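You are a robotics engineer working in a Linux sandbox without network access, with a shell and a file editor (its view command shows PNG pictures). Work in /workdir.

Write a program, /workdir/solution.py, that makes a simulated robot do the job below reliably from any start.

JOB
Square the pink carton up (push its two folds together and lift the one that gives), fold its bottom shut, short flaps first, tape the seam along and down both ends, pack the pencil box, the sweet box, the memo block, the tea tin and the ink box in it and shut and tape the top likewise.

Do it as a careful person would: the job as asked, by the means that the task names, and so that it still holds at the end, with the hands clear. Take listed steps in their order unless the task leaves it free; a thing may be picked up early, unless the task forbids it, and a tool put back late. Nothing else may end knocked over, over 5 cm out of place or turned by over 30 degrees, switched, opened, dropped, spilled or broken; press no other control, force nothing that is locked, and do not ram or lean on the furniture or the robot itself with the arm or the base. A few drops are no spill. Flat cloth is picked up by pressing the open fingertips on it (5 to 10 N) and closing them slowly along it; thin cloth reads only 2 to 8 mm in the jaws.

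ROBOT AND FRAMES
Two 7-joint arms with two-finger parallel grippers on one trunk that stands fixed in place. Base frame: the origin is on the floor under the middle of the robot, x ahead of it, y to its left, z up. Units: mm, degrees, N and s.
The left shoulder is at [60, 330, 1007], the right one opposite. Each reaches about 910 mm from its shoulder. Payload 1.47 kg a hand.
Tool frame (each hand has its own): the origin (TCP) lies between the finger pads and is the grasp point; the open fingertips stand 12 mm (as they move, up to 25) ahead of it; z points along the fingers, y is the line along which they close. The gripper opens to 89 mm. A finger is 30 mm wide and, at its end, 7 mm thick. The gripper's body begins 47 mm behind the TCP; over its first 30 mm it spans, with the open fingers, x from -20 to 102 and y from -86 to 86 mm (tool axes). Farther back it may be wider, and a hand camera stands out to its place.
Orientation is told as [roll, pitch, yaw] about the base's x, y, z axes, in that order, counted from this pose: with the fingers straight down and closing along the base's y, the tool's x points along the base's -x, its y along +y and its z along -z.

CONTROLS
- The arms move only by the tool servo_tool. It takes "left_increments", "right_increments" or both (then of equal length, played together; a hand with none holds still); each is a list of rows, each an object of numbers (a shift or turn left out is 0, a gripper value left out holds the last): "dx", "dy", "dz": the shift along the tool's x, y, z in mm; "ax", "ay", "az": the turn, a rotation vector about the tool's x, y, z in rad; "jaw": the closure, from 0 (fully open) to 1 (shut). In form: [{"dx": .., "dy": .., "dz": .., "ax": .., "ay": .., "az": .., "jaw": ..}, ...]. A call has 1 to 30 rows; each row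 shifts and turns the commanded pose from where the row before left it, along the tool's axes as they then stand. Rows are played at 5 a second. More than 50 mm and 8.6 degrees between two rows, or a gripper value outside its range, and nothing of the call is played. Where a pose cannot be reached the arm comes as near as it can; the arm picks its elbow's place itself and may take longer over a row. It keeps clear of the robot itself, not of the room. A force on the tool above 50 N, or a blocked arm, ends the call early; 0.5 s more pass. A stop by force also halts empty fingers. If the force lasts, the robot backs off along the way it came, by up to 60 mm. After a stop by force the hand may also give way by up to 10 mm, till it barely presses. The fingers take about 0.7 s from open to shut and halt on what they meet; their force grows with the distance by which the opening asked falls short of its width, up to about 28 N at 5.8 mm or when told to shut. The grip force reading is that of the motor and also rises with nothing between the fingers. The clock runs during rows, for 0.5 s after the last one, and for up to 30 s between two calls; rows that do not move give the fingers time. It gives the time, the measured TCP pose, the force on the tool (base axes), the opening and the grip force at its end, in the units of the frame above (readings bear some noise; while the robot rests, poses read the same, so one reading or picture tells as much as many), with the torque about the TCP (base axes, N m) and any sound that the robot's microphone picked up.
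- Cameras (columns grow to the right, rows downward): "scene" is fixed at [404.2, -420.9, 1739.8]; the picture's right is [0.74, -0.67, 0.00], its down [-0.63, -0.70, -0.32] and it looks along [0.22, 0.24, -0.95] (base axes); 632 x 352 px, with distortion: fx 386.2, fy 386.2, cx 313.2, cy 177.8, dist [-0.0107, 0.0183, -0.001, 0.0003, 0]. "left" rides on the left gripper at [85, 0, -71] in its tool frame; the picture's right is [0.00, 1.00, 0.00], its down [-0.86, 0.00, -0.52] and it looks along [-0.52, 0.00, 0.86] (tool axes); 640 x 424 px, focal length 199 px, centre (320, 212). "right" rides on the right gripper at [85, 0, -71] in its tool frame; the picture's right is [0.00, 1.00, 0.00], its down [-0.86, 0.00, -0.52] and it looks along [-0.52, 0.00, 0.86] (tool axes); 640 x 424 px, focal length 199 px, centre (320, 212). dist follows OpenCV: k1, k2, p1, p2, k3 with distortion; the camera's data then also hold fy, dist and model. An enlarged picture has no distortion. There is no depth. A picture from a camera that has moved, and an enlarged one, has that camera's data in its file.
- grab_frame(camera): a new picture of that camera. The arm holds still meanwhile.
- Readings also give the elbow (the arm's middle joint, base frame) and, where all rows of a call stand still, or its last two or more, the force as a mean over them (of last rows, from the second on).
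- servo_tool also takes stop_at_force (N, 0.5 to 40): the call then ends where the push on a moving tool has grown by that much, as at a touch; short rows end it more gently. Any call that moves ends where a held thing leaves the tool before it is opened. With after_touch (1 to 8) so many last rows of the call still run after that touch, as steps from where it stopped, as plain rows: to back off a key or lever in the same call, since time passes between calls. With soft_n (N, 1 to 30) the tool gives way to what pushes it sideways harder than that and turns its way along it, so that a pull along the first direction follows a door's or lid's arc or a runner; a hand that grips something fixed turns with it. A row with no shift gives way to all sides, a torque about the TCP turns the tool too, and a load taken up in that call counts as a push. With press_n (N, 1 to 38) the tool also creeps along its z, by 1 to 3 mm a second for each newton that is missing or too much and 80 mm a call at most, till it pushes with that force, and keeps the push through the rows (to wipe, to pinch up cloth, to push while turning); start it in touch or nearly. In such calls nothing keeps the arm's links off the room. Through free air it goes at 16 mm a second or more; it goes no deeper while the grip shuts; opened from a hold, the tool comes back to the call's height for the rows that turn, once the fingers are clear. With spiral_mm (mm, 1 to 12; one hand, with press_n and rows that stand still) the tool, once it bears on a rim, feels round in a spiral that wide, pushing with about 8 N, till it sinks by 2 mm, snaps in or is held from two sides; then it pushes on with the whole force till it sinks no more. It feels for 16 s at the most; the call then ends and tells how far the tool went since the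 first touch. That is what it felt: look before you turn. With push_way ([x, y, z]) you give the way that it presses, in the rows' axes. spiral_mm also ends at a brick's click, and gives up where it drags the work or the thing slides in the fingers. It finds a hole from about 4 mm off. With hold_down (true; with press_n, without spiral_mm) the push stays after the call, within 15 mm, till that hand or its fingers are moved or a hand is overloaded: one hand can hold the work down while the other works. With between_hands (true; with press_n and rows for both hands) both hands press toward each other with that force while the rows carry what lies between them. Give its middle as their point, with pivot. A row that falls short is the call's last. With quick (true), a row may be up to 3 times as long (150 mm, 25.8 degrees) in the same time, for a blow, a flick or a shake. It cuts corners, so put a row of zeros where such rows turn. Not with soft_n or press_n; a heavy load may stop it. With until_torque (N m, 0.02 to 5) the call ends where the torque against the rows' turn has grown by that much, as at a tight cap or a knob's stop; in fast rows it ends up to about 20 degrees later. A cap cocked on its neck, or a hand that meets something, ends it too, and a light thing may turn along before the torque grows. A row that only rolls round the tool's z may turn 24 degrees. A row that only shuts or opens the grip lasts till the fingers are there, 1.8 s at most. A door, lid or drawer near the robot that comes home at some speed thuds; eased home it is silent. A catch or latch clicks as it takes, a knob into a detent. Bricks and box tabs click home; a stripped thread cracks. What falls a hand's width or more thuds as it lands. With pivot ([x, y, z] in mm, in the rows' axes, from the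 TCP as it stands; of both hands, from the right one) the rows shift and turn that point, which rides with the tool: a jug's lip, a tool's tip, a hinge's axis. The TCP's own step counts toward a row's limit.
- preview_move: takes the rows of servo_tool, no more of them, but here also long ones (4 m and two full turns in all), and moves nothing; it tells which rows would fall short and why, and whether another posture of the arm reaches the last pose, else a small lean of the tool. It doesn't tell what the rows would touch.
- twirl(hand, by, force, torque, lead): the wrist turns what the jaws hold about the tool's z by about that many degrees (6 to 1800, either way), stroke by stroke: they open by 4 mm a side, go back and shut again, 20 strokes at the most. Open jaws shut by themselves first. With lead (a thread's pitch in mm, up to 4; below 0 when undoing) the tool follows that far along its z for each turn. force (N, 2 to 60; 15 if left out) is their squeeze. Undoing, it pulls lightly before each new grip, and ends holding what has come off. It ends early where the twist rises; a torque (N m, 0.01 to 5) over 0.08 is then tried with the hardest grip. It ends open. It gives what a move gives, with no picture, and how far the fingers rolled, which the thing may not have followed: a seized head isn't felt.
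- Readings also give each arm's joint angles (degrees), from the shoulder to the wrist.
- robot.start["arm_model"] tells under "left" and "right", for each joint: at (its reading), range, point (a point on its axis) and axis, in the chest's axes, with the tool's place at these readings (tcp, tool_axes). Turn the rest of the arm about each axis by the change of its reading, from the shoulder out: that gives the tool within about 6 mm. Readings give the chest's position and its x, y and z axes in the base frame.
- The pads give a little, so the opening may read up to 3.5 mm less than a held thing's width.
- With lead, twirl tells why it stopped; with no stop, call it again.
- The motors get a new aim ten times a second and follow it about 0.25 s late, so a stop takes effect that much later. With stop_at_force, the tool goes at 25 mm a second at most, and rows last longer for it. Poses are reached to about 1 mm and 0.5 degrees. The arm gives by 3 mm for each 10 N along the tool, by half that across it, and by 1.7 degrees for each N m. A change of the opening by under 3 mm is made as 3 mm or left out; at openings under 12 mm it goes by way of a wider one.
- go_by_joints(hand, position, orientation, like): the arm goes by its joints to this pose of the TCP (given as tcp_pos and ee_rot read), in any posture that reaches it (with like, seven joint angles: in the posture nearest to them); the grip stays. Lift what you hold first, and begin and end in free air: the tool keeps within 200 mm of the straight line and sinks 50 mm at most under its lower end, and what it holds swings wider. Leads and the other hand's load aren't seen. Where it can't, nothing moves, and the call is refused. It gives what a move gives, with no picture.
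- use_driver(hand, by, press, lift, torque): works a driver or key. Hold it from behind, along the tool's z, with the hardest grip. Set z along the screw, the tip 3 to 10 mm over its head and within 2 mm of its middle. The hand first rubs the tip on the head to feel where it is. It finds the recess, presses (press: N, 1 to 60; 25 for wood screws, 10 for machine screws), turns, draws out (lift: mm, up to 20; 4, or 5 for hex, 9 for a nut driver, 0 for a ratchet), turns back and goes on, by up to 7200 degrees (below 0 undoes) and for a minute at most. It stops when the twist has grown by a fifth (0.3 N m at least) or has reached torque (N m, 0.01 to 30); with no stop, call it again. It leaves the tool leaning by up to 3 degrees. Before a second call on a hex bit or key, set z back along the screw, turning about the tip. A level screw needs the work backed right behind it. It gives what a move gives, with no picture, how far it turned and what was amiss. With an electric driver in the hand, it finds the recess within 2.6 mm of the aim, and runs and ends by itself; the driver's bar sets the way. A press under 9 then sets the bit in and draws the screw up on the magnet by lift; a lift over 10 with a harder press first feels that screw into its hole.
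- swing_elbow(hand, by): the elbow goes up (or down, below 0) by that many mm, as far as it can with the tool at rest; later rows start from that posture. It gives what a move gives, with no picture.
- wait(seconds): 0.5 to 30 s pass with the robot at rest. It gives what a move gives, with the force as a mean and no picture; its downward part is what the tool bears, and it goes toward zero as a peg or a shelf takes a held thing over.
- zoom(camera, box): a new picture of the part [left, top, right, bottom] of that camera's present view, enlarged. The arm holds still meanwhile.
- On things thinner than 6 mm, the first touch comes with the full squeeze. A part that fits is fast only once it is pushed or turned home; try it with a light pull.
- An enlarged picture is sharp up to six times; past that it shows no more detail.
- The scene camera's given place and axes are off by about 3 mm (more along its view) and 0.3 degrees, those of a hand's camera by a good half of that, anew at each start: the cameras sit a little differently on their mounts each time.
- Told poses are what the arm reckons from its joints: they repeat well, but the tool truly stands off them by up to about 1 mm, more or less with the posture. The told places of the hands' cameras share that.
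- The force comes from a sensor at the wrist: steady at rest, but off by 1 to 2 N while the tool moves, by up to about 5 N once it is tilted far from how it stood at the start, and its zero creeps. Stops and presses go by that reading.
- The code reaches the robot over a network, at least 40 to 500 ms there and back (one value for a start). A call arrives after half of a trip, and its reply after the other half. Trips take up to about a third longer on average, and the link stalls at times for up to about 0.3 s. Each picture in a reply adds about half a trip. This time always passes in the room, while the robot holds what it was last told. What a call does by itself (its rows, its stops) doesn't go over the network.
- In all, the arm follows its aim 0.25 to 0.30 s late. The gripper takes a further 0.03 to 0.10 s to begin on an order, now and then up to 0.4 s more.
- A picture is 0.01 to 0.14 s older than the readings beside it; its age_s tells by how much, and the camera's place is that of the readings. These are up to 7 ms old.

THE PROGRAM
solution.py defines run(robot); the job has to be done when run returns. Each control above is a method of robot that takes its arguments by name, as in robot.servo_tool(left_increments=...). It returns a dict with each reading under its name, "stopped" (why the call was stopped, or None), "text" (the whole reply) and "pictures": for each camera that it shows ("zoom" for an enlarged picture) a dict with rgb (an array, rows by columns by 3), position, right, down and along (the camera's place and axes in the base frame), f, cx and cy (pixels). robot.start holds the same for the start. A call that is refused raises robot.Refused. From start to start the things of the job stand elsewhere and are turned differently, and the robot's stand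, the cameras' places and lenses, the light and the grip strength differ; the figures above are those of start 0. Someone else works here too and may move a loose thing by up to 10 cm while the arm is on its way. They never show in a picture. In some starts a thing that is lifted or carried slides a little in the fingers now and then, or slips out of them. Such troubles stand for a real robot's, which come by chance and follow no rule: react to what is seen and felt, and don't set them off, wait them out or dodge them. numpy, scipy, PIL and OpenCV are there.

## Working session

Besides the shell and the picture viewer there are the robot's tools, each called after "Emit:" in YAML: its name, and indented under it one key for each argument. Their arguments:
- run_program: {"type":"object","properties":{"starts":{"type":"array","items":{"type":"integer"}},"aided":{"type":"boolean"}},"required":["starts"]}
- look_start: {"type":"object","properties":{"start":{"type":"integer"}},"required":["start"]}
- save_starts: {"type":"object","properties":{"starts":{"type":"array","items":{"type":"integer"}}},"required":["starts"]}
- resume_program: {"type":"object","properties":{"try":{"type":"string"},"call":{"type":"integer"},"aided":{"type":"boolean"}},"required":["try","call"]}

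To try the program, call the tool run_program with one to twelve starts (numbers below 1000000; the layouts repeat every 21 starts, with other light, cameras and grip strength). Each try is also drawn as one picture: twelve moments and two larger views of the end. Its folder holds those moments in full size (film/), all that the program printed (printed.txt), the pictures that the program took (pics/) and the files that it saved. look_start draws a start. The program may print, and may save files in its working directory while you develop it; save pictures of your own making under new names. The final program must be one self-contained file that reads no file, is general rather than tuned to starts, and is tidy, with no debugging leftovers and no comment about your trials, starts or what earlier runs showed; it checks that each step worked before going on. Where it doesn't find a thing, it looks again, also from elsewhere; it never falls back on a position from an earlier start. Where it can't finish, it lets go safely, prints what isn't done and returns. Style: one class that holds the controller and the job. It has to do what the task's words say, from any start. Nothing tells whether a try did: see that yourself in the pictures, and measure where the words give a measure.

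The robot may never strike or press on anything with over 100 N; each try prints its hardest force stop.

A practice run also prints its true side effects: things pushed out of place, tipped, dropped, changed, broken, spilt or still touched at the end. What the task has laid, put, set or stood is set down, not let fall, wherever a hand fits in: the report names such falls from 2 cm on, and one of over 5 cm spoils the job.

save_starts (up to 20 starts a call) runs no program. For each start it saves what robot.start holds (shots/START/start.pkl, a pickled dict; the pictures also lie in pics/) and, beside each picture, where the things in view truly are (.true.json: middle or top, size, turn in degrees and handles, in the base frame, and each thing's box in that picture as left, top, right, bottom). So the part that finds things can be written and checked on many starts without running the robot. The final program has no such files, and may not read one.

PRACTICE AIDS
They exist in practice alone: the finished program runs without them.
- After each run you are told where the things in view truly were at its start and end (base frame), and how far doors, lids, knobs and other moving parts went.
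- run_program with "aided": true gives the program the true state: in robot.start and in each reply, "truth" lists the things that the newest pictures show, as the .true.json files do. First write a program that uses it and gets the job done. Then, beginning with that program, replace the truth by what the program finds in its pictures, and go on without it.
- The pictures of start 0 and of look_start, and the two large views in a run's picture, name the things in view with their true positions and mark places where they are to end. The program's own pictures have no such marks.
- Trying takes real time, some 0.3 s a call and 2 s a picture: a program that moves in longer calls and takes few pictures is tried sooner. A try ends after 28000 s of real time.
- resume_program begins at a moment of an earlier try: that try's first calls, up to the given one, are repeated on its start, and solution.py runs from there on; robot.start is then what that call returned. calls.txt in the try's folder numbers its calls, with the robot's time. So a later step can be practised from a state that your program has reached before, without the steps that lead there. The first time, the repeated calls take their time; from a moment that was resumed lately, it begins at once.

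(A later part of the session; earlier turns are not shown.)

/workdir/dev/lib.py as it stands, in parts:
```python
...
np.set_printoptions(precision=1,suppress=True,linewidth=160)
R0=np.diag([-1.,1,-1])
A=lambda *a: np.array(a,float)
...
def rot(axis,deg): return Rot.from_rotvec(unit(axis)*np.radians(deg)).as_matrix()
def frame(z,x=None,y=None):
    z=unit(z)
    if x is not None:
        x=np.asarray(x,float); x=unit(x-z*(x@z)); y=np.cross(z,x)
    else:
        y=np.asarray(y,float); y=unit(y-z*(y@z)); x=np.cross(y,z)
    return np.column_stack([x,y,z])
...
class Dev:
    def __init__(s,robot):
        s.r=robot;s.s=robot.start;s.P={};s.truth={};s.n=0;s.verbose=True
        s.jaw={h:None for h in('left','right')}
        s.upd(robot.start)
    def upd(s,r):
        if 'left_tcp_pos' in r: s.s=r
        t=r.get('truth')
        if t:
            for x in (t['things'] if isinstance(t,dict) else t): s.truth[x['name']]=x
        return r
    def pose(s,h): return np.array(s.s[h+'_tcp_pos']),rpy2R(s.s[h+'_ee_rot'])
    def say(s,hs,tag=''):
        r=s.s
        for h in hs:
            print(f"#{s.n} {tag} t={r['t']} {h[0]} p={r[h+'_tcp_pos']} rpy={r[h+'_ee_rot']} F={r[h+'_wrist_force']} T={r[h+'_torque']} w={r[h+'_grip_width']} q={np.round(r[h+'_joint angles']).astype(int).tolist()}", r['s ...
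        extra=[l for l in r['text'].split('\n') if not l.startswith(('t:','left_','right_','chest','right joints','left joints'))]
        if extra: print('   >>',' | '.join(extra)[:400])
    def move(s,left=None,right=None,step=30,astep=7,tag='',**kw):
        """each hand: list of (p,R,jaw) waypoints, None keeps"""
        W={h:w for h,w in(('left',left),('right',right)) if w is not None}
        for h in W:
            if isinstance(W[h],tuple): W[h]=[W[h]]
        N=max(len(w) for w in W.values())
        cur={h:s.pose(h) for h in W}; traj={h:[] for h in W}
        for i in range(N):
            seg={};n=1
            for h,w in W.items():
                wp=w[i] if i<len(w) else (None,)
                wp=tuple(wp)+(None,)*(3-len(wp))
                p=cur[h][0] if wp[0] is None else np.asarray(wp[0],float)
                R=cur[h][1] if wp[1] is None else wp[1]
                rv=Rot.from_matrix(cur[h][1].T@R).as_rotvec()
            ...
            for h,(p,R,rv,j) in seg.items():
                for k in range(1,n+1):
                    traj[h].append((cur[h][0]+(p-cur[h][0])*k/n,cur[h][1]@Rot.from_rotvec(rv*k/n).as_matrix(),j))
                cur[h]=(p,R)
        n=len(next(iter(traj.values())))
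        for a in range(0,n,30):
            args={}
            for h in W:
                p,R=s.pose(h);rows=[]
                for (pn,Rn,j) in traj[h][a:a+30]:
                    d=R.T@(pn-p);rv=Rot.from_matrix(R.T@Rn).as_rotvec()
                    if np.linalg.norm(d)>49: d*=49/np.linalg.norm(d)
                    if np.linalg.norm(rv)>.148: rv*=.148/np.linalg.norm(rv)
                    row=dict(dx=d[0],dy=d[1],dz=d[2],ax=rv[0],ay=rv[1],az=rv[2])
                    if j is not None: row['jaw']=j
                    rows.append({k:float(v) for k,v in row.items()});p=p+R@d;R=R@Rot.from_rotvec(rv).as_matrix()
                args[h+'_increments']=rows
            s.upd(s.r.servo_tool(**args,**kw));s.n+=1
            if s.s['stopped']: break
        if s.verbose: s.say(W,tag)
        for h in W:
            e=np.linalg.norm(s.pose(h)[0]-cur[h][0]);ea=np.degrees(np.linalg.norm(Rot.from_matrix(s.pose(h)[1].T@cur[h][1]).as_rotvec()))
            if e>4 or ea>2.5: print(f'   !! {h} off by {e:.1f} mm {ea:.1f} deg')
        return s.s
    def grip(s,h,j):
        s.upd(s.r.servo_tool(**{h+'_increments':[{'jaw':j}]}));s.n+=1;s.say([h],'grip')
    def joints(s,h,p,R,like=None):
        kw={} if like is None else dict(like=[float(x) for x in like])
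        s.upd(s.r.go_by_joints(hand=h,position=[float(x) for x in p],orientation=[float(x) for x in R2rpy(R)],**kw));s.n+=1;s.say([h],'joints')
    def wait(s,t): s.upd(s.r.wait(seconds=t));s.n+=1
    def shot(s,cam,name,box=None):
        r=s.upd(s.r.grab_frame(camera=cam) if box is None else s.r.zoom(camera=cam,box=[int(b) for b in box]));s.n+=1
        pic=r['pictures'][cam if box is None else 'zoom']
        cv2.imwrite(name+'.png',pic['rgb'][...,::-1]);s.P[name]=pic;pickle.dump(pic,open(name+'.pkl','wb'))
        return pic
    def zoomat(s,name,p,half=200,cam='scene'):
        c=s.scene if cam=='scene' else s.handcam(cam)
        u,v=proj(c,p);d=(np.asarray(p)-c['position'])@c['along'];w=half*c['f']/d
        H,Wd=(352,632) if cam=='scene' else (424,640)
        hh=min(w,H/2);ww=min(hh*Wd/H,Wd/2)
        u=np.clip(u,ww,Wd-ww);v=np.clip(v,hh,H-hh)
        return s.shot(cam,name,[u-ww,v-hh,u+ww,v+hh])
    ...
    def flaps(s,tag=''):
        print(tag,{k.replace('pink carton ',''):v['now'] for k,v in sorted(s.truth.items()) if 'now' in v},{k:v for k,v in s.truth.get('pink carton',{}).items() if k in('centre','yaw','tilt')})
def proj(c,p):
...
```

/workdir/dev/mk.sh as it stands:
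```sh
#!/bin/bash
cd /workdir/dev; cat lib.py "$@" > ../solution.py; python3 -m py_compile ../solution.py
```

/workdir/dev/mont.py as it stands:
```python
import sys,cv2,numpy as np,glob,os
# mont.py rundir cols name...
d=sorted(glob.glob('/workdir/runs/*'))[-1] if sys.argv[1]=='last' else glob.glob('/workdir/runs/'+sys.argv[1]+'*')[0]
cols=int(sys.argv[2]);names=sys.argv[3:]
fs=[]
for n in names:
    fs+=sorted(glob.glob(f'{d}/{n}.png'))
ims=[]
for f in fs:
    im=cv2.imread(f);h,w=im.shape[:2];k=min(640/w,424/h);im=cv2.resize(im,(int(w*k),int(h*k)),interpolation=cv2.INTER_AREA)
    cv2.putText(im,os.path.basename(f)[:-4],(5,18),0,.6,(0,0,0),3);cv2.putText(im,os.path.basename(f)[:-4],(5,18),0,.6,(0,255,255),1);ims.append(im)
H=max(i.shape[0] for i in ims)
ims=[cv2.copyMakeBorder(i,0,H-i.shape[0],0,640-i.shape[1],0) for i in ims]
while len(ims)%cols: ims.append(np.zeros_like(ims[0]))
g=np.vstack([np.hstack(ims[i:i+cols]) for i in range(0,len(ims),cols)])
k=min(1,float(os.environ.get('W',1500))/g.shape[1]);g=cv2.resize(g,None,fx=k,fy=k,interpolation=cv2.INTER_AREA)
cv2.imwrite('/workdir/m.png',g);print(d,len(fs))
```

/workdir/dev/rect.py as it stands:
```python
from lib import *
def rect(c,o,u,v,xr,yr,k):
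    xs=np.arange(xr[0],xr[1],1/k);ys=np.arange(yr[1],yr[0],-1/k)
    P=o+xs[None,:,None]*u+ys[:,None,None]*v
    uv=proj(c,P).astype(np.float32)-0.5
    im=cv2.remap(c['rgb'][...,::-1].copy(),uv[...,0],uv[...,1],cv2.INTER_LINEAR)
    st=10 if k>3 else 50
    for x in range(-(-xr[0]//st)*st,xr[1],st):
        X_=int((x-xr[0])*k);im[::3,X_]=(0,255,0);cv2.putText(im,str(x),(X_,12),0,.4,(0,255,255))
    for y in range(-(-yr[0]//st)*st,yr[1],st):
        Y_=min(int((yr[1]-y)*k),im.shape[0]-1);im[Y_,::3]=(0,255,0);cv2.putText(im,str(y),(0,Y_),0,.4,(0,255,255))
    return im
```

View /workdir/m.png

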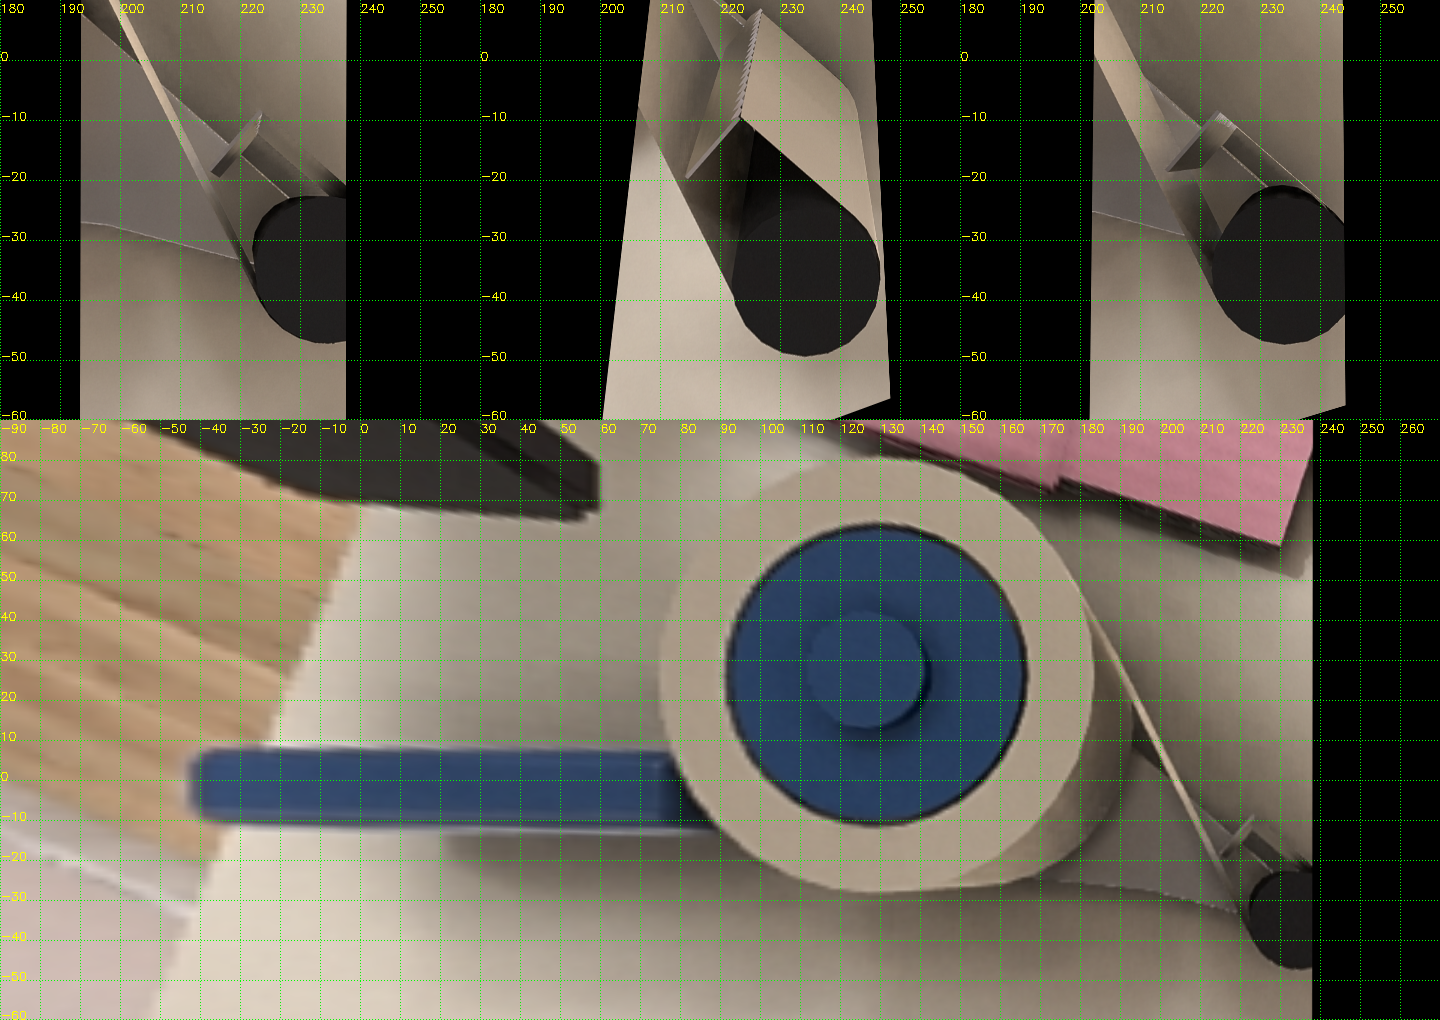

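```bash
cd /workdir/dev; python3 - <<'EOF'
s=open('lib.py').read()
s=s.replace("""        s.upd(robot.start)
""","""        s.upd(robot.start)
        s.cmd={h:s.pose(h) for h in('left','right')}
""")
s=s.replace("cur={h:s.pose(h) for h in W}; traj","cur={h:s.cmd[h] for h in W}; traj")
s=s.replace("p,R=s.pose(h);rows=[]","p,R=s.cmd[h];rows=[]")
s=s.replace("""                args[h+'_increments']=rows
""","""                args[h+'_increments']=rows;s.cmd[h]=(p,R)
""")
s=s.replace("""            if s.s['stopped']: break
""","""            for h in W:
                if s.s['stopped'] or 'out of reach' in s.s['text'] or 'press_n' in kw or 'soft_n' in kw: s.cmd[h]=s.pose(h)
            if s.s['stopped']: break
""")
s=s.replace("**kw));s.n+=1;s.say([h],'joints')","**kw));s.n+=1;s.say([h],'joints');s.cmd[h]=s.pose(h)")
open('lib.py','w').write(s)
EOF
cat > e3.py <<'EOF'
def run(robot):
    d=Dev(robot)
    p=A(520,-120,930)
    out={}
    c=p+A(0,330,90)
    Rl=frame(-Y,x=Z)@rot(Y,31)
    Rl=frame(-Y,x=Z)@rot(Y,10)
    d.move(right=(p,frame(-Z,x=X)),left=(c-Rl@A(85,0,-71),frame(-Z,x=-Y)))
    d.move(left=(None,Rl))
    for nm,R in [('side',frame(-Z,x=X)),('front',frame(-Z,x=-Y))]:
        for j in (0,.5,1):
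            d.move(right=(p,R)); d.grip('right',j)
            d.zoomat(f'{nm}{j}',p+A(0,0,20),60,'left'); out[f'{nm}{j}']=d.pose('right')
        d.shot('left',f'{nm}all'); out[f'{nm}all']=d.pose('right')
    pickle.dump(out,open('poses.pkl','wb'))
    # fingertip depth by touch
    d.move(left=(A(400,350,1000),None))
    for j in (1,.75,.5,0):
        d.move(right=(A(520,-400,790),frame(-Z,x=X),j))
        d.move(right=(A(520,-400,740),None),step=2,stop_at_force=3)
        d.wait(.5);d.say(['right'])
        q=d.pose('right')[0]
        d.move(right=(q-3*Z,None));d.move(right=(q-6*Z,None));d.move(right=(q+10*Z,None))
EOF
./mk.sh e3.py
```

```text
(no output)
```

Emit:
run_program:
  starts: [13]

```text
start 13: the program ran to its end; ended at 65 s after 47 calls; force stops 0; side effects: none; picture: runs/006_start13/film.png
truly, at the start (base frame, mm): pink carton middle [614.0, -99.0, 742.0], turned -92.0 degrees; pencil box middle [816.0, 11.0, 751.0], turned 86.0 degrees; pink carton inside top [570.0, -98.0, 818.0], turned -92.0 degrees; sweet box middle [600.0, 65.0, 753.0], turned 147.0 degrees; memo block middle [704.0, 58.0, 755.0], turned -66.0 degrees; tea tin middle [613.0, 305.0, 759.0], turned -143.0 degrees; ink box middle [559.0, 164.0, 760.0], turned -171.0 degrees; pink carton back bottom flap middle [521.0, -246.0, 751.0], turned to 0.0 degrees (shut 90.0, open 0.0); pink carton front bottom flap middle [526.0, -96.0, 742.0], turned to 0.0 degrees (shut 90.0, open 0.0); pink carton left bottom flap middle [531.0, -67.0, 748.0], turned to 0.0 degrees (shut 90.0, open 0.0); pink carton back wall middle [610.0, -249.0, 751.0], turned to 178.0 degrees (shut 90.0, open 0.0); pink carton left wall middle [615.0, -69.0, 748.0], turned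 to 2.0 degrees (shut 90.0, open 0.0); pink carton back top flap middle [698.0, -252.0, 751.0], turned to 0.0 degrees (shut 90.0, open 0.0); pink carton front top flap middle [703.0, -102.0, 742.0], turned to 0.0 degrees (shut 90.0, open 0.0); pink carton left top flap middle [700.0, -72.0, 748.0], turned to 0.0 degrees (shut 90.0, open 0.0)
truly, at the end (base frame, mm): pink carton middle [615.0, -99.0, 742.0], turned -92.0 degrees; pencil box middle [816.0, 11.0, 751.0], turned 86.0 degrees; pink carton inside top [570.0, -98.0, 818.0], turned -92.0 degrees; sweet box middle [600.0, 65.0, 753.0], turned 147.0 degrees; memo block middle [704.0, 58.0, 755.0], turned -66.0 degrees; tea tin middle [613.0, 305.0, 759.0], turned -143.0 degrees; ink box middle [559.0, 164.0, 760.0], turned -171.0 degrees; pink carton right bottom flap middle [524.0, -276.0, 744.0], turned to 0.0 degrees (shut 90.0, open 0.0); pink carton right wall middle [608.0, -279.0, 744.0], turned to 2.0 degrees (shut 90.0, open 0.0); pink carton back bottom flap middle [521.0, -246.0, 751.0], turned to 0.4 degrees (shut 90.0, open 0.0); pink carton back wall middle [609.0, -249.0, 751.0], turned to 178.0 degrees (shut 90.0, open 0.0); blue tape gun middle [689.0, -463.0, 769.0], turned 5.0 degrees; pink carton back top flap middle [698.0, -252.0, 751.0], turned to 0.0 degrees (shut 90.0, open 0.0); pink carton front bottom flap middle [526.0, -96.0, 742.0], turned to 0.0 degrees (shut 90.0, open 0.0); pink carton left bottom flap middle [531.0, -66.0, 748.0], turned to 0.0 degrees (shut 90.0, open 0.0); pink carton left wall middle [616.0, -69.0, 748.0], turned to 2.0 degrees (shut 90.0, open 0.0)
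truly, parts that move: pink carton back bottom flap turns from 90 (shut) to 0 (open) degrees: 0 at the start, 0 to 0.4 on the way, 0.4 at the end; pink carton front bottom flap turns from 90 (shut) to 0 (open) degrees: 0 at the start, 0 to 0 on the way, 0 at the end; pink carton left bottom flap turns from 90 (shut) to 0 (open) degrees: 0 at the start, 0 to 0 on the way, 0 at the end; pink carton back wall turns from 90 (shut) to 0 (open) degrees: 178 at the start, 178 to 178 on the way, 178 at the end; pink carton left wall turns from 90 (shut) to 0 (open) degrees: 2 at the start, 2 to 2 on the way, 2 at the end; pink carton back top flap turns from 90 (shut) to 0 (open) degrees: 0 at the start, 0 to 0 on the way, 0 at the end; pink carton front top flap turns from 90 (shut) to 0 (open) degrees: 0 at the start, 0 to 0 on the way, 0 at the end; pink carton left top flap turns from 90 (shut) to 0 (open) degrees: 0 at the start, 0 to 0 on the way, 0 at the end
.8] rpy=[0.0, 0.1, 180.0] F=[0.1, 0.1, 0.2] T=[-0.03, 0.03, 0.01] w=44.8 q=[34, 22, -43, 129, 24, 37, -26] 
#37  t=51.7 r p=[519.9, -400.1, 764.2] rpy=[0.0, 0.1, 180.0] F=[0.1, 0.1, 0.6] T=[0.01, -0.01, 0.0] w=44.8 q=[31, 25, -39, 128, 28, 34, -29] stopped in row 15 (right hand): the force on the tool changed by as much as was asked; the commanded pose now lies on the row's line, as far along as the tool got
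   >> stopped in row 15 (right hand): the force on the tool changed by as much as was asked; the commanded pose now lies on the row's line, as far along as the tool got
   !! right off by 24.2 mm 0.1 deg
#38  t=52.8 r p=[519.9, -400.2, 764.2] rpy=[0.0, 0.1, 180.0] F=[0.1, 0.1, 0.5] T=[-0.01, 0.01, 0.01] w=44.8 q=[31, 25, -39, 129, 28, 34, -29] 
#39  t=53.6 r p=[519.9, -400.3, 764.2] rpy=[0.0, 0.2, 180.0] F=[-3.1, 0.4, 7.5] T=[0.01, 0.06, 0.0] w=45.1 q=[31, 25, -39, 128, 28, 34, -29] 
#40  t=55.0 r p=[521.0, -401.0, 763.9] rpy=[0.2, 0.1, 180.0] F=[-5.6, -0.8, 13.6] T=[-0.13, 0.09, -0.06] w=45.1 q=[31, 26, -39, 128, 28, 34, -29] 
   !! right off by 5.9 mm 0.2 deg
#41  t=55.9 r p=[519.6, -399.6, 774.1] rpy=[0.0, 0.0, -179.7] F=[0.1, 0.1, 0.0] T=[-0.02, 0.02, 0.0] w=44.0 q=[32, 24, -40, 129, 26, 36, -28] 
#42  t=57.2 r p=[520.3, -399.7, 790.3] rpy=[0.1, -0.4, -179.8] F=[0.0, 0.1, 0.1] T=[-0.03, 0.02, 0.0] w=88.8 q=[33, 22, -42, 128, 23, 38, -26] 
#43  t=61.2 r p=[520.6, -400.4, 760.2] rpy=[0.0, -0.3, -179.8] F=[-0.1, -0.2, 0.7] T=[0.02, -0.02, 0.0] w=88.8 q=[30, 26, -38, 128, 28, 34, -29] stopped in row 17 (right hand): the force on the tool changed by as much as was asked; the commanded pose now lies on the row's line, as far along as the tool got
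   >> stopped in row 17 (right hand): the force on the tool changed by as much as was asked; the commanded pose now lies on the row's line, as far along as the tool got
   !! right off by 20.2 mm 0.4 deg
#44  t=62.3 r p=[520.6, -400.3, 760.2] rpy=[0.1, -0.3, -179.8] F=[-0.1, -0.5, 0.9] T=[0.03, -0.01, 0.01] w=88.8 q=[30, 26, -38, 128, 28, 34, -29] 
#45  t=63.1 r p=[520.9, -399.0, 759.2] rpy=[-0.2, -0.2, -179.7] F=[-0.9, 0.1, 4.2] T=[0.2, -0.05, 0.04] w=89.2 q=[30, 26, -37, 128, 28, 34, -29] 
#46  t=64.0 r p=[521.1, -398.3, 757.8] rpy=[-0.6, 0.0, -179.5] F=[-2.4, 1.7, 8.3] T=[0.42, -0.08, 0.11] w=89.5 q=[29, 26, -37, 128, 29, 34, -30] 
   !! right off by 4.1 mm 0.7 deg
#47  t=64.8 r p=[519.4, -399.5, 769.7] rpy=[0.0, -0.3, -179.8] F=[-0.1, 0.0, 0.1] T=[-0.01, -0.03, 0.0] w=88.8 q=[31, 24, -39, 128, 26, 35, -28]
```

```bash
cd /workdir/dev; grep -E "^#(2[0-9]|3[0-6]) " ../runs/006_start13/printed.txt | cut -c1-110; python3 -c "
from rect import *
D='/workdir/runs/006_start13/'
L=lambda n:pickle.load(open(D+n+'.pkl','rb'))
P=L('poses')
rows=[]
for nm in ['side','front']:
    ims=[]
    for j in ('0','0.5','1'):
        p,R=P[nm+j]
        if nm=='side': o=p+Y*({'0':44,'0.5':22,'1':5}[j]); u=R[:,0]
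        else: o=p+Y*12; u=R[:,1]
        ims.append(rect(L(nm+j),o,u,Z,(-80,80),(-30,80),3.2))
    rows.append(np.hstack(ims))
ims=[]
for nm in ['side','front']:
    p,R=P[nm+'all']; ims.append(rect(L(nm+'all'),p,R[:,0] if nm=='side' else R[:,1],Z,(-160,160),(-30,260),2.4))
cv2.imwrite('/workdir/m.png',np.vstack(rows+[np.hstack(ims)]))
"
```

```text
#20 grip t=25.1 r p=[519.9, -120.4, 930.1] rpy=[-0.1, -0.2, 90.0] F=[0.0, -0.1, -0.1] T=[0.0, -0.01, 0.0] w=0.
#23  t=27.9 l p=[399.8, 350.2, 1001.3] rpy=[179.9, 80.2, -90.0] F=[-0.5, 0.4, 0.7] T=[0.12, 0.01, 0.07] w=88.8
#24  t=31.1 r p=[520.1, -399.7, 789.8] rpy=[0.0, 0.1, 180.0] F=[0.3, 0.1, 0.3] T=[-0.02, 0.04, 0.0] w=0.0 q=[3
#25  t=34.7 r p=[520.3, -399.7, 764.9] rpy=[0.0, 0.1, 180.0] F=[0.2, 0.0, 0.2] T=[-0.01, 0.02, 0.01] w=0.0 q=[
#26  t=35.8 r p=[520.3, -399.9, 764.9] rpy=[0.0, 0.1, 180.0] F=[0.2, 0.0, 0.3] T=[-0.02, 0.02, 0.01] w=0.0 q=[
#27  t=36.6 r p=[520.3, -399.9, 764.9] rpy=[0.0, 0.1, 180.0] F=[-3.0, 0.5, 7.4] T=[0.02, 0.06, 0.01] w=0.0 q=[
#28  t=37.5 r p=[520.3, -399.9, 764.9] rpy=[-0.2, 0.1, 180.0] F=[-6.9, 2.6, 14.9] T=[0.06, 0.13, 0.02] w=0.0 q
#29  t=38.3 r p=[520.8, -399.7, 775.2] rpy=[0.0, 0.1, 180.0] F=[0.0, 0.2, 0.1] T=[-0.04, -0.01, 0.01] w=0.0 q=
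#30  t=39.7 r p=[520.5, -400.5, 789.9] rpy=[0.0, 0.1, 180.0] F=[0.1, 0.0, -0.1] T=[-0.01, 0.02, 0.0] w=21.8 q=
#31  t=43.1 r p=[519.9, -400.5, 765.9] rpy=[0.0, 0.1, 180.0] F=[0.2, 0.1, 0.5] T=[-0.01, 0.01, 0.0] w=21.8 q=[
#32  t=44.2 r p=[519.9, -400.5, 765.9] rpy=[0.0, 0.1, 180.0] F=[0.0, -0.2, 0.2] T=[0.01, 0.0, 0.0] w=21.8 q=[3
#33  t=45.1 r p=[520.0, -400.5, 765.9] rpy=[0.0, 0.1, 180.0] F=[-3.3, 0.7, 7.4] T=[-0.01, 0.07, 0.01] w=21.8 q
#34  t=45.9 r p=[520.0, -400.7, 765.8] rpy=[-0.1, 0.1, 180.0] F=[-6.5, 1.1, 14.6] T=[0.05, 0.12, 0.02] w=22.6 
#35  t=46.7 r p=[520.1, -400.3, 775.8] rpy=[0.0, 0.1, 180.0] F=[0.1, 0.1, 0.2] T=[-0.02, 0.01, 0.0] w=21.8 q=[
#36  t=48.1 r p=[519.9, -400.5, 789.8] rpy=[0.0, 0.1, 180.0] F=[0.1, 0.1, 0.2] T=[-0.03, 0.03, 0.01] w=44.8 q=
```

View /workdir/m.png

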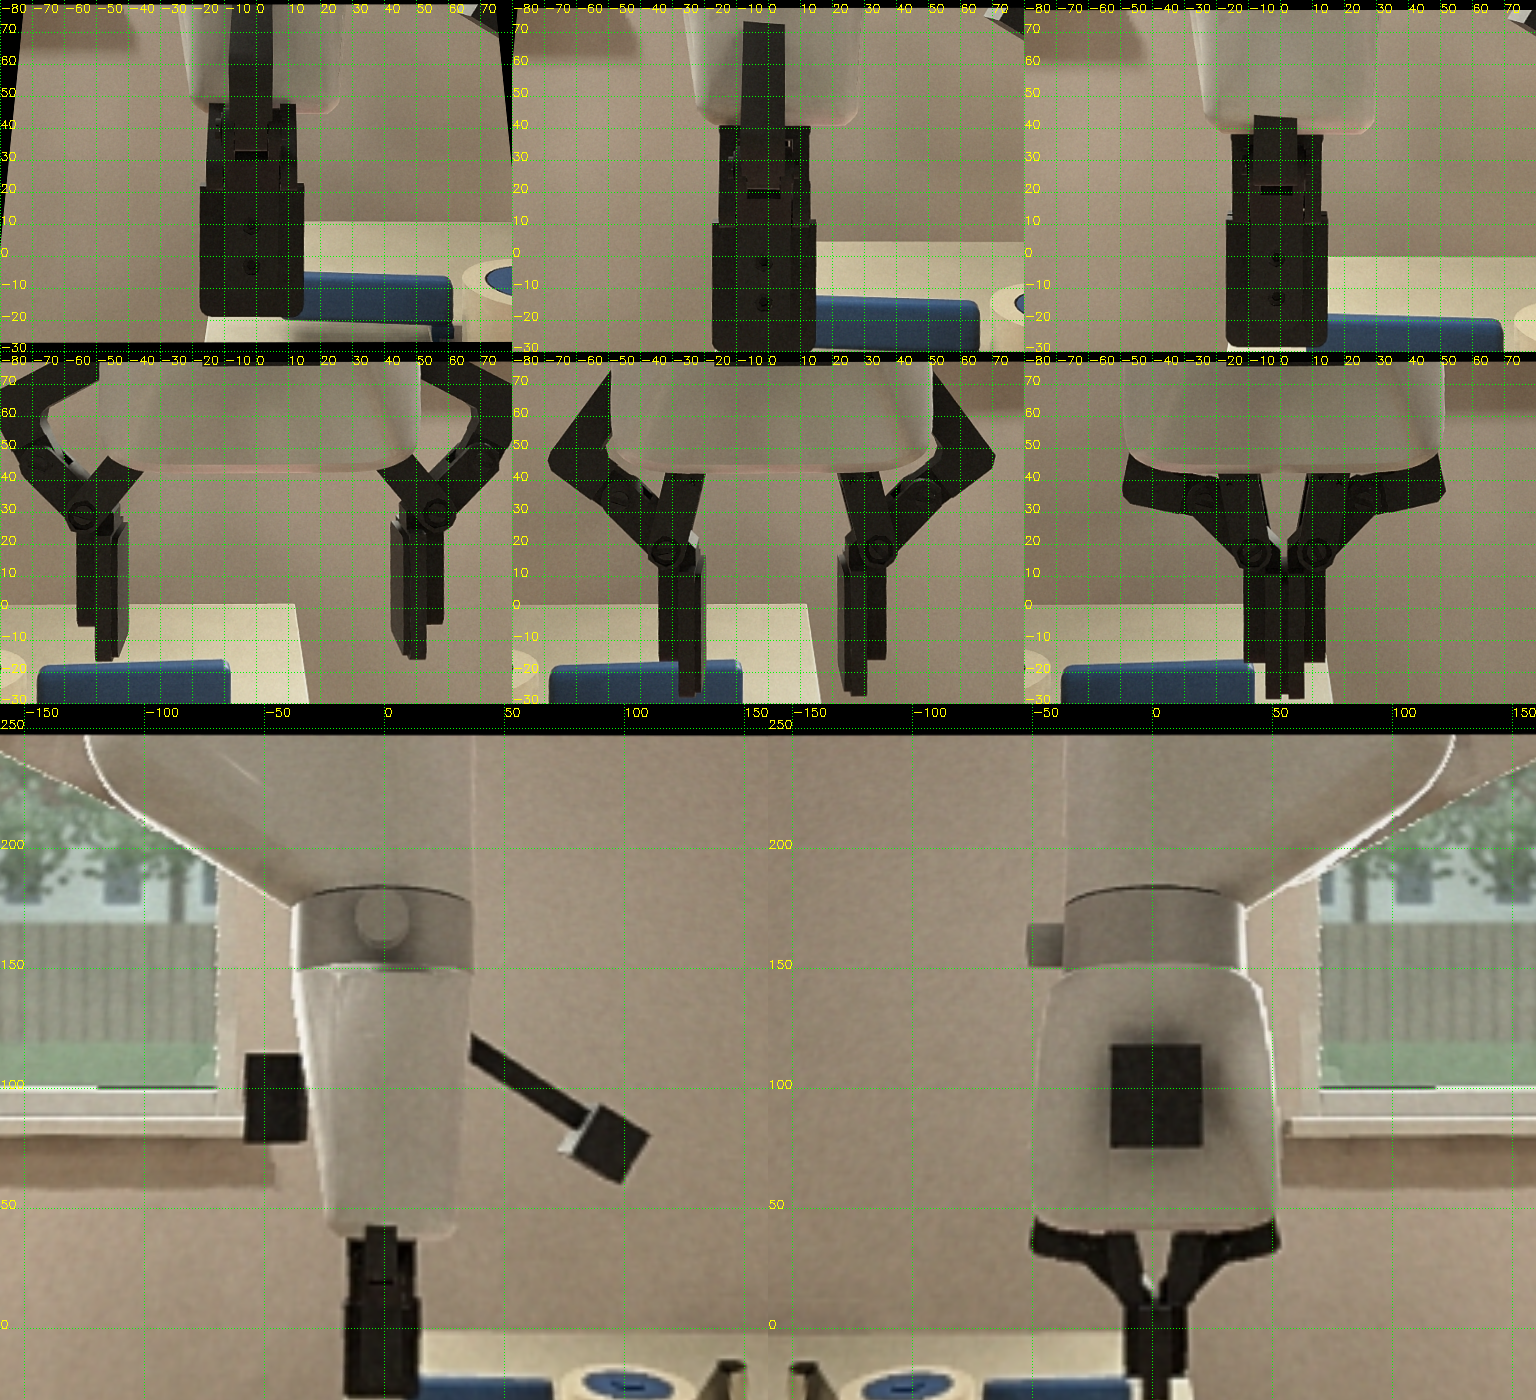

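```bash
cd /workdir/dev
python3 - <<'EOF'
s=open('lib.py').read()
s=s.replace("R0=np.diag","""_LOG=None
def print(*a,**k):
    global _LOG
    import builtins
    if __name__=='lib' or __name__=='__main__' and 'run' not in globals(): return builtins.print(*a,**k)
    if _LOG is None: _LOG=open('log.txt','w')
    builtins.print(*a,file=_LOG,flush=True)
R0=np.diag""",1)
s=s.replace(""", r['stopped'] or '')""",""", (r['stopped'] or '')[:45])""")
s=s.replace("'right joints','left joints'))]","'right joints','left joints','stopped in'))]")
s=s.replace(""" q={np.round(r[h+'_joint angles']).astype(int).tolist()}\"""",""" q={','.join(str(int(x)) for x in r[h+'_joint angles'])}\".replace(', ',' ')""")
s=s.replace("print(tag,{k.replace('pink carton ',''):v['now'] for k,v in sorted(s.truth.items()) if 'now' in v},","print(tag,' '.join(k.replace('pink carton ','').replace(' flap','').replace('bottom','B').replace('top','T').replace(' ','')+'='+str(round(v['now'])) for k,v in sorted(s.truth.items()) if 'now' in v),")
open('lib.py','w').write(s)
EOF
cat > log.sh <<'EOF'
#!/bin/bash
cat $(ls -d /workdir/runs/* | tail -1)/log.txt
EOF
chmod +x log.sh
cat > e4.py <<'EOF'
def run(robot):
    d=Dev(robot)
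    c=d.truth['pink carton'];O=A(*c['centre'][:2],740);a=rot(Z,c['yaw'])@X;b=np.cross(Z,a)
    Rl=frame(-Z,x=-a);Rr=frame(-Z,x=a)
    P=lambda u,v,z:O+u*a+v*b+z*Z
    d.move(left=[(P(-200,-100,260),frame(-Z,x=-X+Y*.3)),(P(-129,0,120),Rl,.5)],right=[(P(280,-100,260),frame(-Z,x=Y)),(P(280,0,200),frame(-Z,x=X)),(P(280,0,120),Rr,.5)],step=45,astep=8)
    d.shot('left','l0');d.shot('right','r0')
    d.move(left=(P(-127,0,25.5),Rl),right=(P(279,0,25.5),Rr))
    d.shot('left','l1');d.shot('right','r1');d.flaps()
    for k in range(8):
        d.move(right=(P(275-2*k,0,25.5),Rr));d.say(['left'])
        if abs(d.s['right_wrist_force'][1])>8: break
    d.shot('right','r2');d.flaps()
    u0=275-2*k
    for th in (4,8,14,22,32,45,60):
        t=np.radians(th)
        d.move(right=(P(u0-150*(1-np.cos(t)),0,25.5+150*(np.sin(t)-np.sin(np.radians(2)))),Rr),step=8);d.say(['left'])
        d.shot('right',f'r3_{th:02d}');d.flaps()
    d.zoomat('s',P(50,0,50))
EOF
./mk.sh e4.py
```

```text
(no output)
```

Emit:
run_program:
  starts: [7]
  aided: true

```text
start 7: the program ran to its end; ended at 29 s after 31 calls; force stops 0; side effects: parcel right is still touched; parcel left is still touched; picture: runs/007_start7/film.png
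truly, at the start (base frame, mm): pink carton middle [667.0, -148.0, 742.0], turned -88.0 degrees; pencil box middle [769.0, 140.0, 751.0], turned -76.0 degrees; pink carton inside top [622.0, -149.0, 818.0], turned -88.0 degrees; sweet box middle [584.0, 42.0, 753.0], turned 152.0 degrees; memo block middle [712.0, 270.0, 755.0], turned -30.0 degrees; tea tin middle [596.0, 161.0, 759.0], turned -148.0 degrees; ink box middle [684.0, 148.0, 760.0], turned -116.0 degrees; pink carton back bottom flap middle [582.0, -301.0, 751.0], turned to 0.0 degrees (shut 90.0, open 0.0); pink carton back wall middle [671.0, -298.0, 751.0], turned to 178.0 degrees (shut 90.0, open 0.0); pink carton front bottom flap middle [578.0, -151.0, 742.0], turned to 0.0 degrees (shut 90.0, open 0.0); pink carton left bottom flap middle [581.0, -120.0, 748.0], turned to 0.0 degrees (shut 90.0, open 0.0); pink carton back top flap middle [760.0, -295.0, 751.0], turned to 0.0 degrees (shut 90.0, open 0.0); pink carton left wall middle [666.0, -118.0, 748.0], turned to 2.0 degrees (shut 90.0, open 0.0); blue tape gun middle [668.0, -523.0, 769.0], turned 2.0 degrees; pink carton front top flap middle [755.0, -145.0, 742.0], turned to 0.0 degrees (shut 90.0, open 0.0); pink carton left top flap middle [751.0, -115.0, 748.0], turned to 0.0 degrees (shut 90.0, open 0.0)
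truly, at the end (base frame, mm): pink carton middle [668.0, -115.0, 781.0], turned -88.0 degrees; pencil box middle [769.0, 140.0, 751.0], turned -76.0 degrees; pink carton inside top [623.0, -88.0, 852.0], turned -88.0 degrees; sweet box middle [584.0, 42.0, 753.0], turned 152.0 degrees; memo block middle [712.0, 270.0, 755.0], turned -30.0 degrees; tea tin middle [596.0, 161.0, 759.0], turned -148.0 degrees; ink box middle [684.0, 148.0, 760.0], turned -116.0 degrees; pink carton left wall middle [668.0, -85.0, 776.0], turned to 2.0 degrees (shut 90.0, open 0.0); pink carton right wall middle [673.0, -282.0, 850.0], turned to 2.0 degrees (shut 90.0, open 0.0); pink carton left top flap middle [753.0, -83.0, 776.0], turned to 0.0 degrees (shut 90.0, open 0.0); pink carton left bottom flap middle [583.0, -87.0, 776.0], turned to 0.0 degrees (shut 90.0, open 0.0); pink carton back wall middle [672.0, -251.0, 845.0], turned to 178.0 degrees (shut 90.0, open 0.0); pink carton right top flap middle [758.0, -279.0, 850.0], turned to -0.0 degrees (shut 90.0, open 0.0); pink carton right bottom flap middle [588.0, -284.0, 850.0], turned to -0.0 degrees (shut 90.0, open 0.0); pink carton front top flap middle [757.0, -113.0, 781.0], turned to -0.0 degrees (shut 90.0, open 0.0); pink carton front bottom flap middle [580.0, -118.0, 781.0], turned to -0.0 degrees (shut 90.0, open 0.0)
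truly, parts that move: pink carton back bottom flap turns from 90 (shut) to 0 (open) degrees: 0 at the start, 0 to 0 on the way, 0 at the end; pink carton back wall turns from 90 (shut) to 0 (open) degrees: 178 at the start, 178 to 178 on the way, 178 at the end; pink carton front bottom flap turns from 90 (shut) to 0 (open) degrees: 0 at the start, 0 to 0 on the way, -0 at the end; pink carton left bottom flap turns from 90 (shut) to 0 (open) degrees: 0 at the start, 0 to 0 on the way, 0 at the end; pink carton back top flap turns from 90 (shut) to 0 (open) degrees: 0 at the start, 0 to 0 on the way, 0 at the end; pink carton left wall turns from 90 (shut) to 0 (open) degrees: 2 at the start, 2 to 2 on the way, 2 at the end; pink carton front top flap turns from 90 (shut) to 0 (open) degrees: 0 at the start, 0 to 0 on the way, -0 at the end; pink carton left top flap turns from 90 (shut) to 0 (open) degrees: 0 at the start, 0 to 0 on the way, 0 at the end
```

```bash
cd /workdir/dev; ./log.sh | cut -c1-170; python3 mont.py last 3 l1 r1 r2 r3_14 r3_45 s
```

```text
#2  t=10.1 l p=[661.7 -18.7 858.3] rpy=[-0.1 0.2 -88.0] F=[0.1 0.1 0.2] T=[-0.02 0.01 0.0] w=44.5 q=-130,-62,135,50,39,79,108 
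#2  t=10.1 r p=[676.6 -428.1 859.6] rpy=[0.2 0.0 92.0] F=[-0.1 -0.1 0.1] T=[0.01 -0.02 0.0] w=44.5 q=145,-41,-145,83,-24,63,93 
#5  t=12.0 l p=[661.3 -21.0 764.1] rpy=[-0.1 0.2 -88.0] F=[0.0 0.1 0.2] T=[-0.02 0.01 0.0] w=44.5 q=-130,-68,138,54,40,69,106 
#5  t=12.0 r p=[676.6 -426.2 765.8] rpy=[0.1 0.0 92.2] F=[-0.1 0.2 0.1] T=[-0.03 -0.01 0.0] w=44.5 q=145,-50,-145,86,-32,53,97 
 backB=0 backT=0 backwall=178 frontB=0 frontT=0 leftB=0 leftT=0 leftwall=2 rightB=0 rightT=0 rightwall=2 {'centre': [667.0, -148.0, 742.0], 'yaw': -88.0, 'tilt': 0}
#8  t=13.1 r p=[676.4 -422.5 765.4] rpy=[0.1 0.1 92.2] F=[-0.1 0.1 0.0] T=[-0.03 -0.01 0.01] w=44.5 q=145,-49,-145,86,-32,53,97 
#8  t=13.1 l p=[661.6 -20.8 763.8] rpy=[-0.1 0.2 -88.0] F=[0.1 0.1 0.1] T=[-0.02 0.02 0.0] w=44.5 q=-130,-68,138,54,40,69,106 
#9  t=14.0 r p=[676.5 -420.2 765.8] rpy=[0.1 0.0 92.2] F=[-0.2 0.0 0.2] T=[0.0 -0.02 0.0] w=44.5 q=145,-49,-145,86,-32,53,97 
#9  t=14.0 l p=[661.6 -20.8 763.8] rpy=[-0.1 0.2 -88.0] F=[0.1 0.1 0.2] T=[-0.02 0.01 0.0] w=44.5 q=-130,-68,138,54,40,69,106 
#10  t=14.8 r p=[675.9 -418.9 765.6] rpy=[0.1 0.0 92.2] F=[-0.1 0.0 0.1] T=[0.0 0.0 0.01] w=44.5 q=145,-49,-145,86,-32,53,98 
#10  t=14.8 l p=[661.6 -20.7 763.8] rpy=[-0.1 0.2 -88.0] F=[0.1 0.2 0.1] T=[-0.03 0.02 0.0] w=44.5 q=-130,-68,138,54,40,69,106 
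#11  t=15.7 r p=[676.2 -416.7 765.7] rpy=[0.1 0.1 92.2] F=[0.2 -0.3 0.2] T=[-0.02 0.01 0.0] w=44.5 q=146,-49,-145,86,-32,53,98 
#11  t=15.7 l p=[661.6 -20.8 763.8] rpy=[-0.1 0.2 -88.0] F=[0.0 0.2 0.0] T=[-0.03 0.01 0.0] w=44.5 q=-130,-68,138,54,40,69,106 
#12  t=16.5 r p=[676.2 -414.5 766.0] rpy=[0.1 0.1 92.2] F=[0.0 -0.1 0.2] T=[-0.02 0.02 0.0] w=44.5 q=146,-49,-145,86,-32,53,98 
#12  t=16.5 l p=[661.6 -20.8 763.8] rpy=[-0.1 0.2 -88.0] F=[0.1 0.2 0.1] T=[-0.03 0.01 0.0] w=44.5 q=-130,-68,138,54,40,69,106 
#13  t=17.3 r p=[676.0 -412.9 765.5] rpy=[0.1 0.1 92.2] F=[0.3 -0.2 0.0] T=[-0.03 0.06 0.0] w=44.5 q=146,-49,-145,87,-32,53,98 
#13  t=17.3 l p=[661.6 -20.7 763.8] rpy=[-0.1 0.2 -88.0] F=[0.1 0.2 0.1] T=[-0.03 0.02 0.0] w=44.5 q=-130,-68,138,54,40,69,106 
#14  t=18.2 r p=[676.3 -410.6 765.6] rpy=[0.1 0.1 92.2] F=[0.1 0.0 0.6] T=[-0.04 0.0 0.0] w=44.5 q=146,-49,-145,87,-32,53,98 
#14  t=18.2 l p=[661.6 -20.7 763.8] rpy=[-0.1 0.2 -88.0] F=[0.1 0.1 0.1] T=[-0.02 0.02 0.0] w=44.5 q=-130,-68,138,54,40,69,106 
#15  t=19.0 r p=[676.0 -409.3 765.2] rpy=[0.1 0.1 92.1] F=[-0.2 -0.9 0.2] T=[-0.02 -0.02 -0.01] w=44.5 q=146,-49,-145,87,-32,53,99 
#15  t=19.0 l p=[661.9 -20.5 763.6] rpy=[-0.1 0.3 -88.0] F=[-0.1 0.8 0.2] T=[-0.03 0.02 0.01] w=44.5 q=-130,-68,138,54,40,69,106 
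 backB=0 backT=0 backwall=178 frontB=0 frontT=0 leftB=0 leftT=0 leftwall=2 rightB=0 rightT=0 rightwall=2 {'centre': [665.0, -140.0, 742.0], 'yaw': -88.0, 'tilt': 0}
#17  t=20.0 r p=[675.6 -408.7 770.4] rpy=[0.1 0.1 92.1] F=[0.2 -2.0 -0.5] T=[-0.08 -0.02 -0.06] w=44.5 q=146,-49,-145,87,-32,54,99 
#17  t=20.0 l p=[662.0 -20.1 763.6] rpy=[-0.1 0.3 -88.0] F=[0.0 2.1 0.0] T=[0.01 0.02 -0.03] w=44.5 q=-130,-68,138,54,40,69,106 
 backB=0 backT=0 backwall=178 frontB=0 frontT=0 leftB=0 leftT=0 leftwall=2 rightB=0 rightT=0 rightwall=2 {'centre': [665.0, -140.0, 743.0], 'yaw': -88.0, 'tilt': 1}
#19  t=21.3 r p=[675.6 -408.1 781.2] rpy=[0.1 0.2 92.1] F=[-0.4 -3.0 -0.3] T=[-0.04 -0.06 0.03] w=44.5 q=146,-48,-144,87,-32,55,99 
#19  t=21.3 l p=[661.8 -19.7 763.8] rpy=[-0.1 0.4 -88.0] F=[-0.1 2.9 0.3] T=[0.03 0.03 0.0] w=44.5 q=-130,-68,138,54,40,69,106 
 backB=0 backT=0 backwall=178 frontB=0 frontT=0 leftB=0 leftT=0 leftwall=2 rightB=0 rightT=0 rightwall=2 {'centre': [665.0, -139.0, 746.0], 'yaw': -88.0, 'tilt': 3}
#21  t=22.5 r p=[675.6 -406.3 796.7] rpy=[0.1 0.2 92.0] F=[0.0 -4.0 -0.2] T=[-0.08 -0.05 -0.03] w=44.5 q=145,-46,-143,87,-31,56,99 
#21  t=22.5 l p=[661.9 -19.2 763.7] rpy=[-0.1 0.4 -88.0] F=[-0.2 3.8 0.3] T=[0.03 0.02 -0.05] w=44.5 q=-130,-68,138,54,40,69,106 
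 backB=0 backT=0 backwall=178 frontB=0 frontT=0 leftB=0 leftT=0 leftwall=2 rightB=0 rightT=0 rightwall=2 {'centre': [665.0, -138.0, 751.0], 'yaw': -88.0, 'tilt': 5}
#23  t=23.9 r p=[675.9 -402.4 817.0] rpy=[0.1 0.4 92.0] F=[0.3 -6.3 0.3] T=[-0.12 0.01 0.0] w=44.5 q=145,-44,-142,86,-30,58,99 
   !! right off by 4.5 mm 0.4 deg
#23  t=23.9 l p=[662.5 -17.7 763.7] rpy=[-0.1 0.5 -88.0] F=[-0.6 5.4 0.9] T=[0.08 0.0 -0.07] w=44.5 q=-130,-68,138,54,40,69,106 
 backB=0 backT=0 backwall=178 frontB=0 frontT=0 leftB=0 leftT=0 leftwall=2 rightB=0 rightT=0 rightwall=2 {'centre': [666.0, -137.0, 757.0], 'yaw': -88.0, 'tilt': 8}
#25  t=25.5 r p=[675.4 -395.0 841.1] rpy=[0.1 0.7 91.8] F=[0.4 -11.2 2.0] T=[-0.21 0.03 0.06] w=44.5 q=145,-42,-141,86,-30,61,99 
   !! right off by 9.0 mm 0.7 deg
#25  t=25.5 l p=[663.3 -15.1 763.7] rpy=[0.0 0.8 -88.0] F=[-1.1 8.9 1.7] T=[0.12 -0.03 -0.18] w=44.5 q=-130,-68,138,54,40,69,106 
 backB=0 backT=0 backwall=178 frontB=0 frontT=0 leftB=0 leftT=0 leftwall=2 rightB=0 rightT=0 rightwall=2 {'centre': [666.0, -133.0, 764.0], 'yaw': -88.0, 'tilt': 12}
#27  t=27.3 r p=[675.1 -382.4 870.4] rpy=[-0.1 1.3 91.4] F=[0.7 -19.9 5.6] T=[-0.36 0.12 0.25] w=44.5 q=147,-39,-141,85,-27,64,100 
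   !! right off by 17.9 mm 1.4 deg
#27  t=27.3 l p=[664.6 -10.2 763.6] rpy=[0.0 1.2 -88.0] F=[-2.2 14.6 3.6] T=[0.17 0.03 -0.3] w=44.5 q=-130,-68,138,55,40,69,106 
 backB=0 backT=0 backwall=178 frontB=0 frontT=0 leftB=0 leftT=0 leftwall=2 rightB=0 rightT=0 rightwall=2 {'centre': [667.0, -126.0, 772.0], 'yaw': -88.0, 'tilt': 17}
#29  t=29.1 r p=[676.1 -364.1 899.2] rpy=[-0.2 2.2 91.2] F=[0.6 -33.8 13.0] T=[-0.58 0.23 0.62] w=45.2 q=148,-38,-140,83,-27,67,102 
   !! right off by 31.6 mm 2.3 deg
#29  t=29.1 l p=[666.4 -2.6 763.9] rpy=[0.0 1.5 -88.0] F=[-2.8 23.0 4.5] T=[0.26 0.02 -0.48] w=44.5 q=-130,-68,138,55,40,69,105 
 backB=0 backT=0 backwall=178 frontB=0 frontT=0 leftB=0 leftT=0 leftwall=2 rightB=0 rightT=0 rightwall=2 {'centre': [668.0, -115.0, 781.0], 'yaw': -88.0, 'tilt': 22}
/workdir/runs/007_start7 6
```

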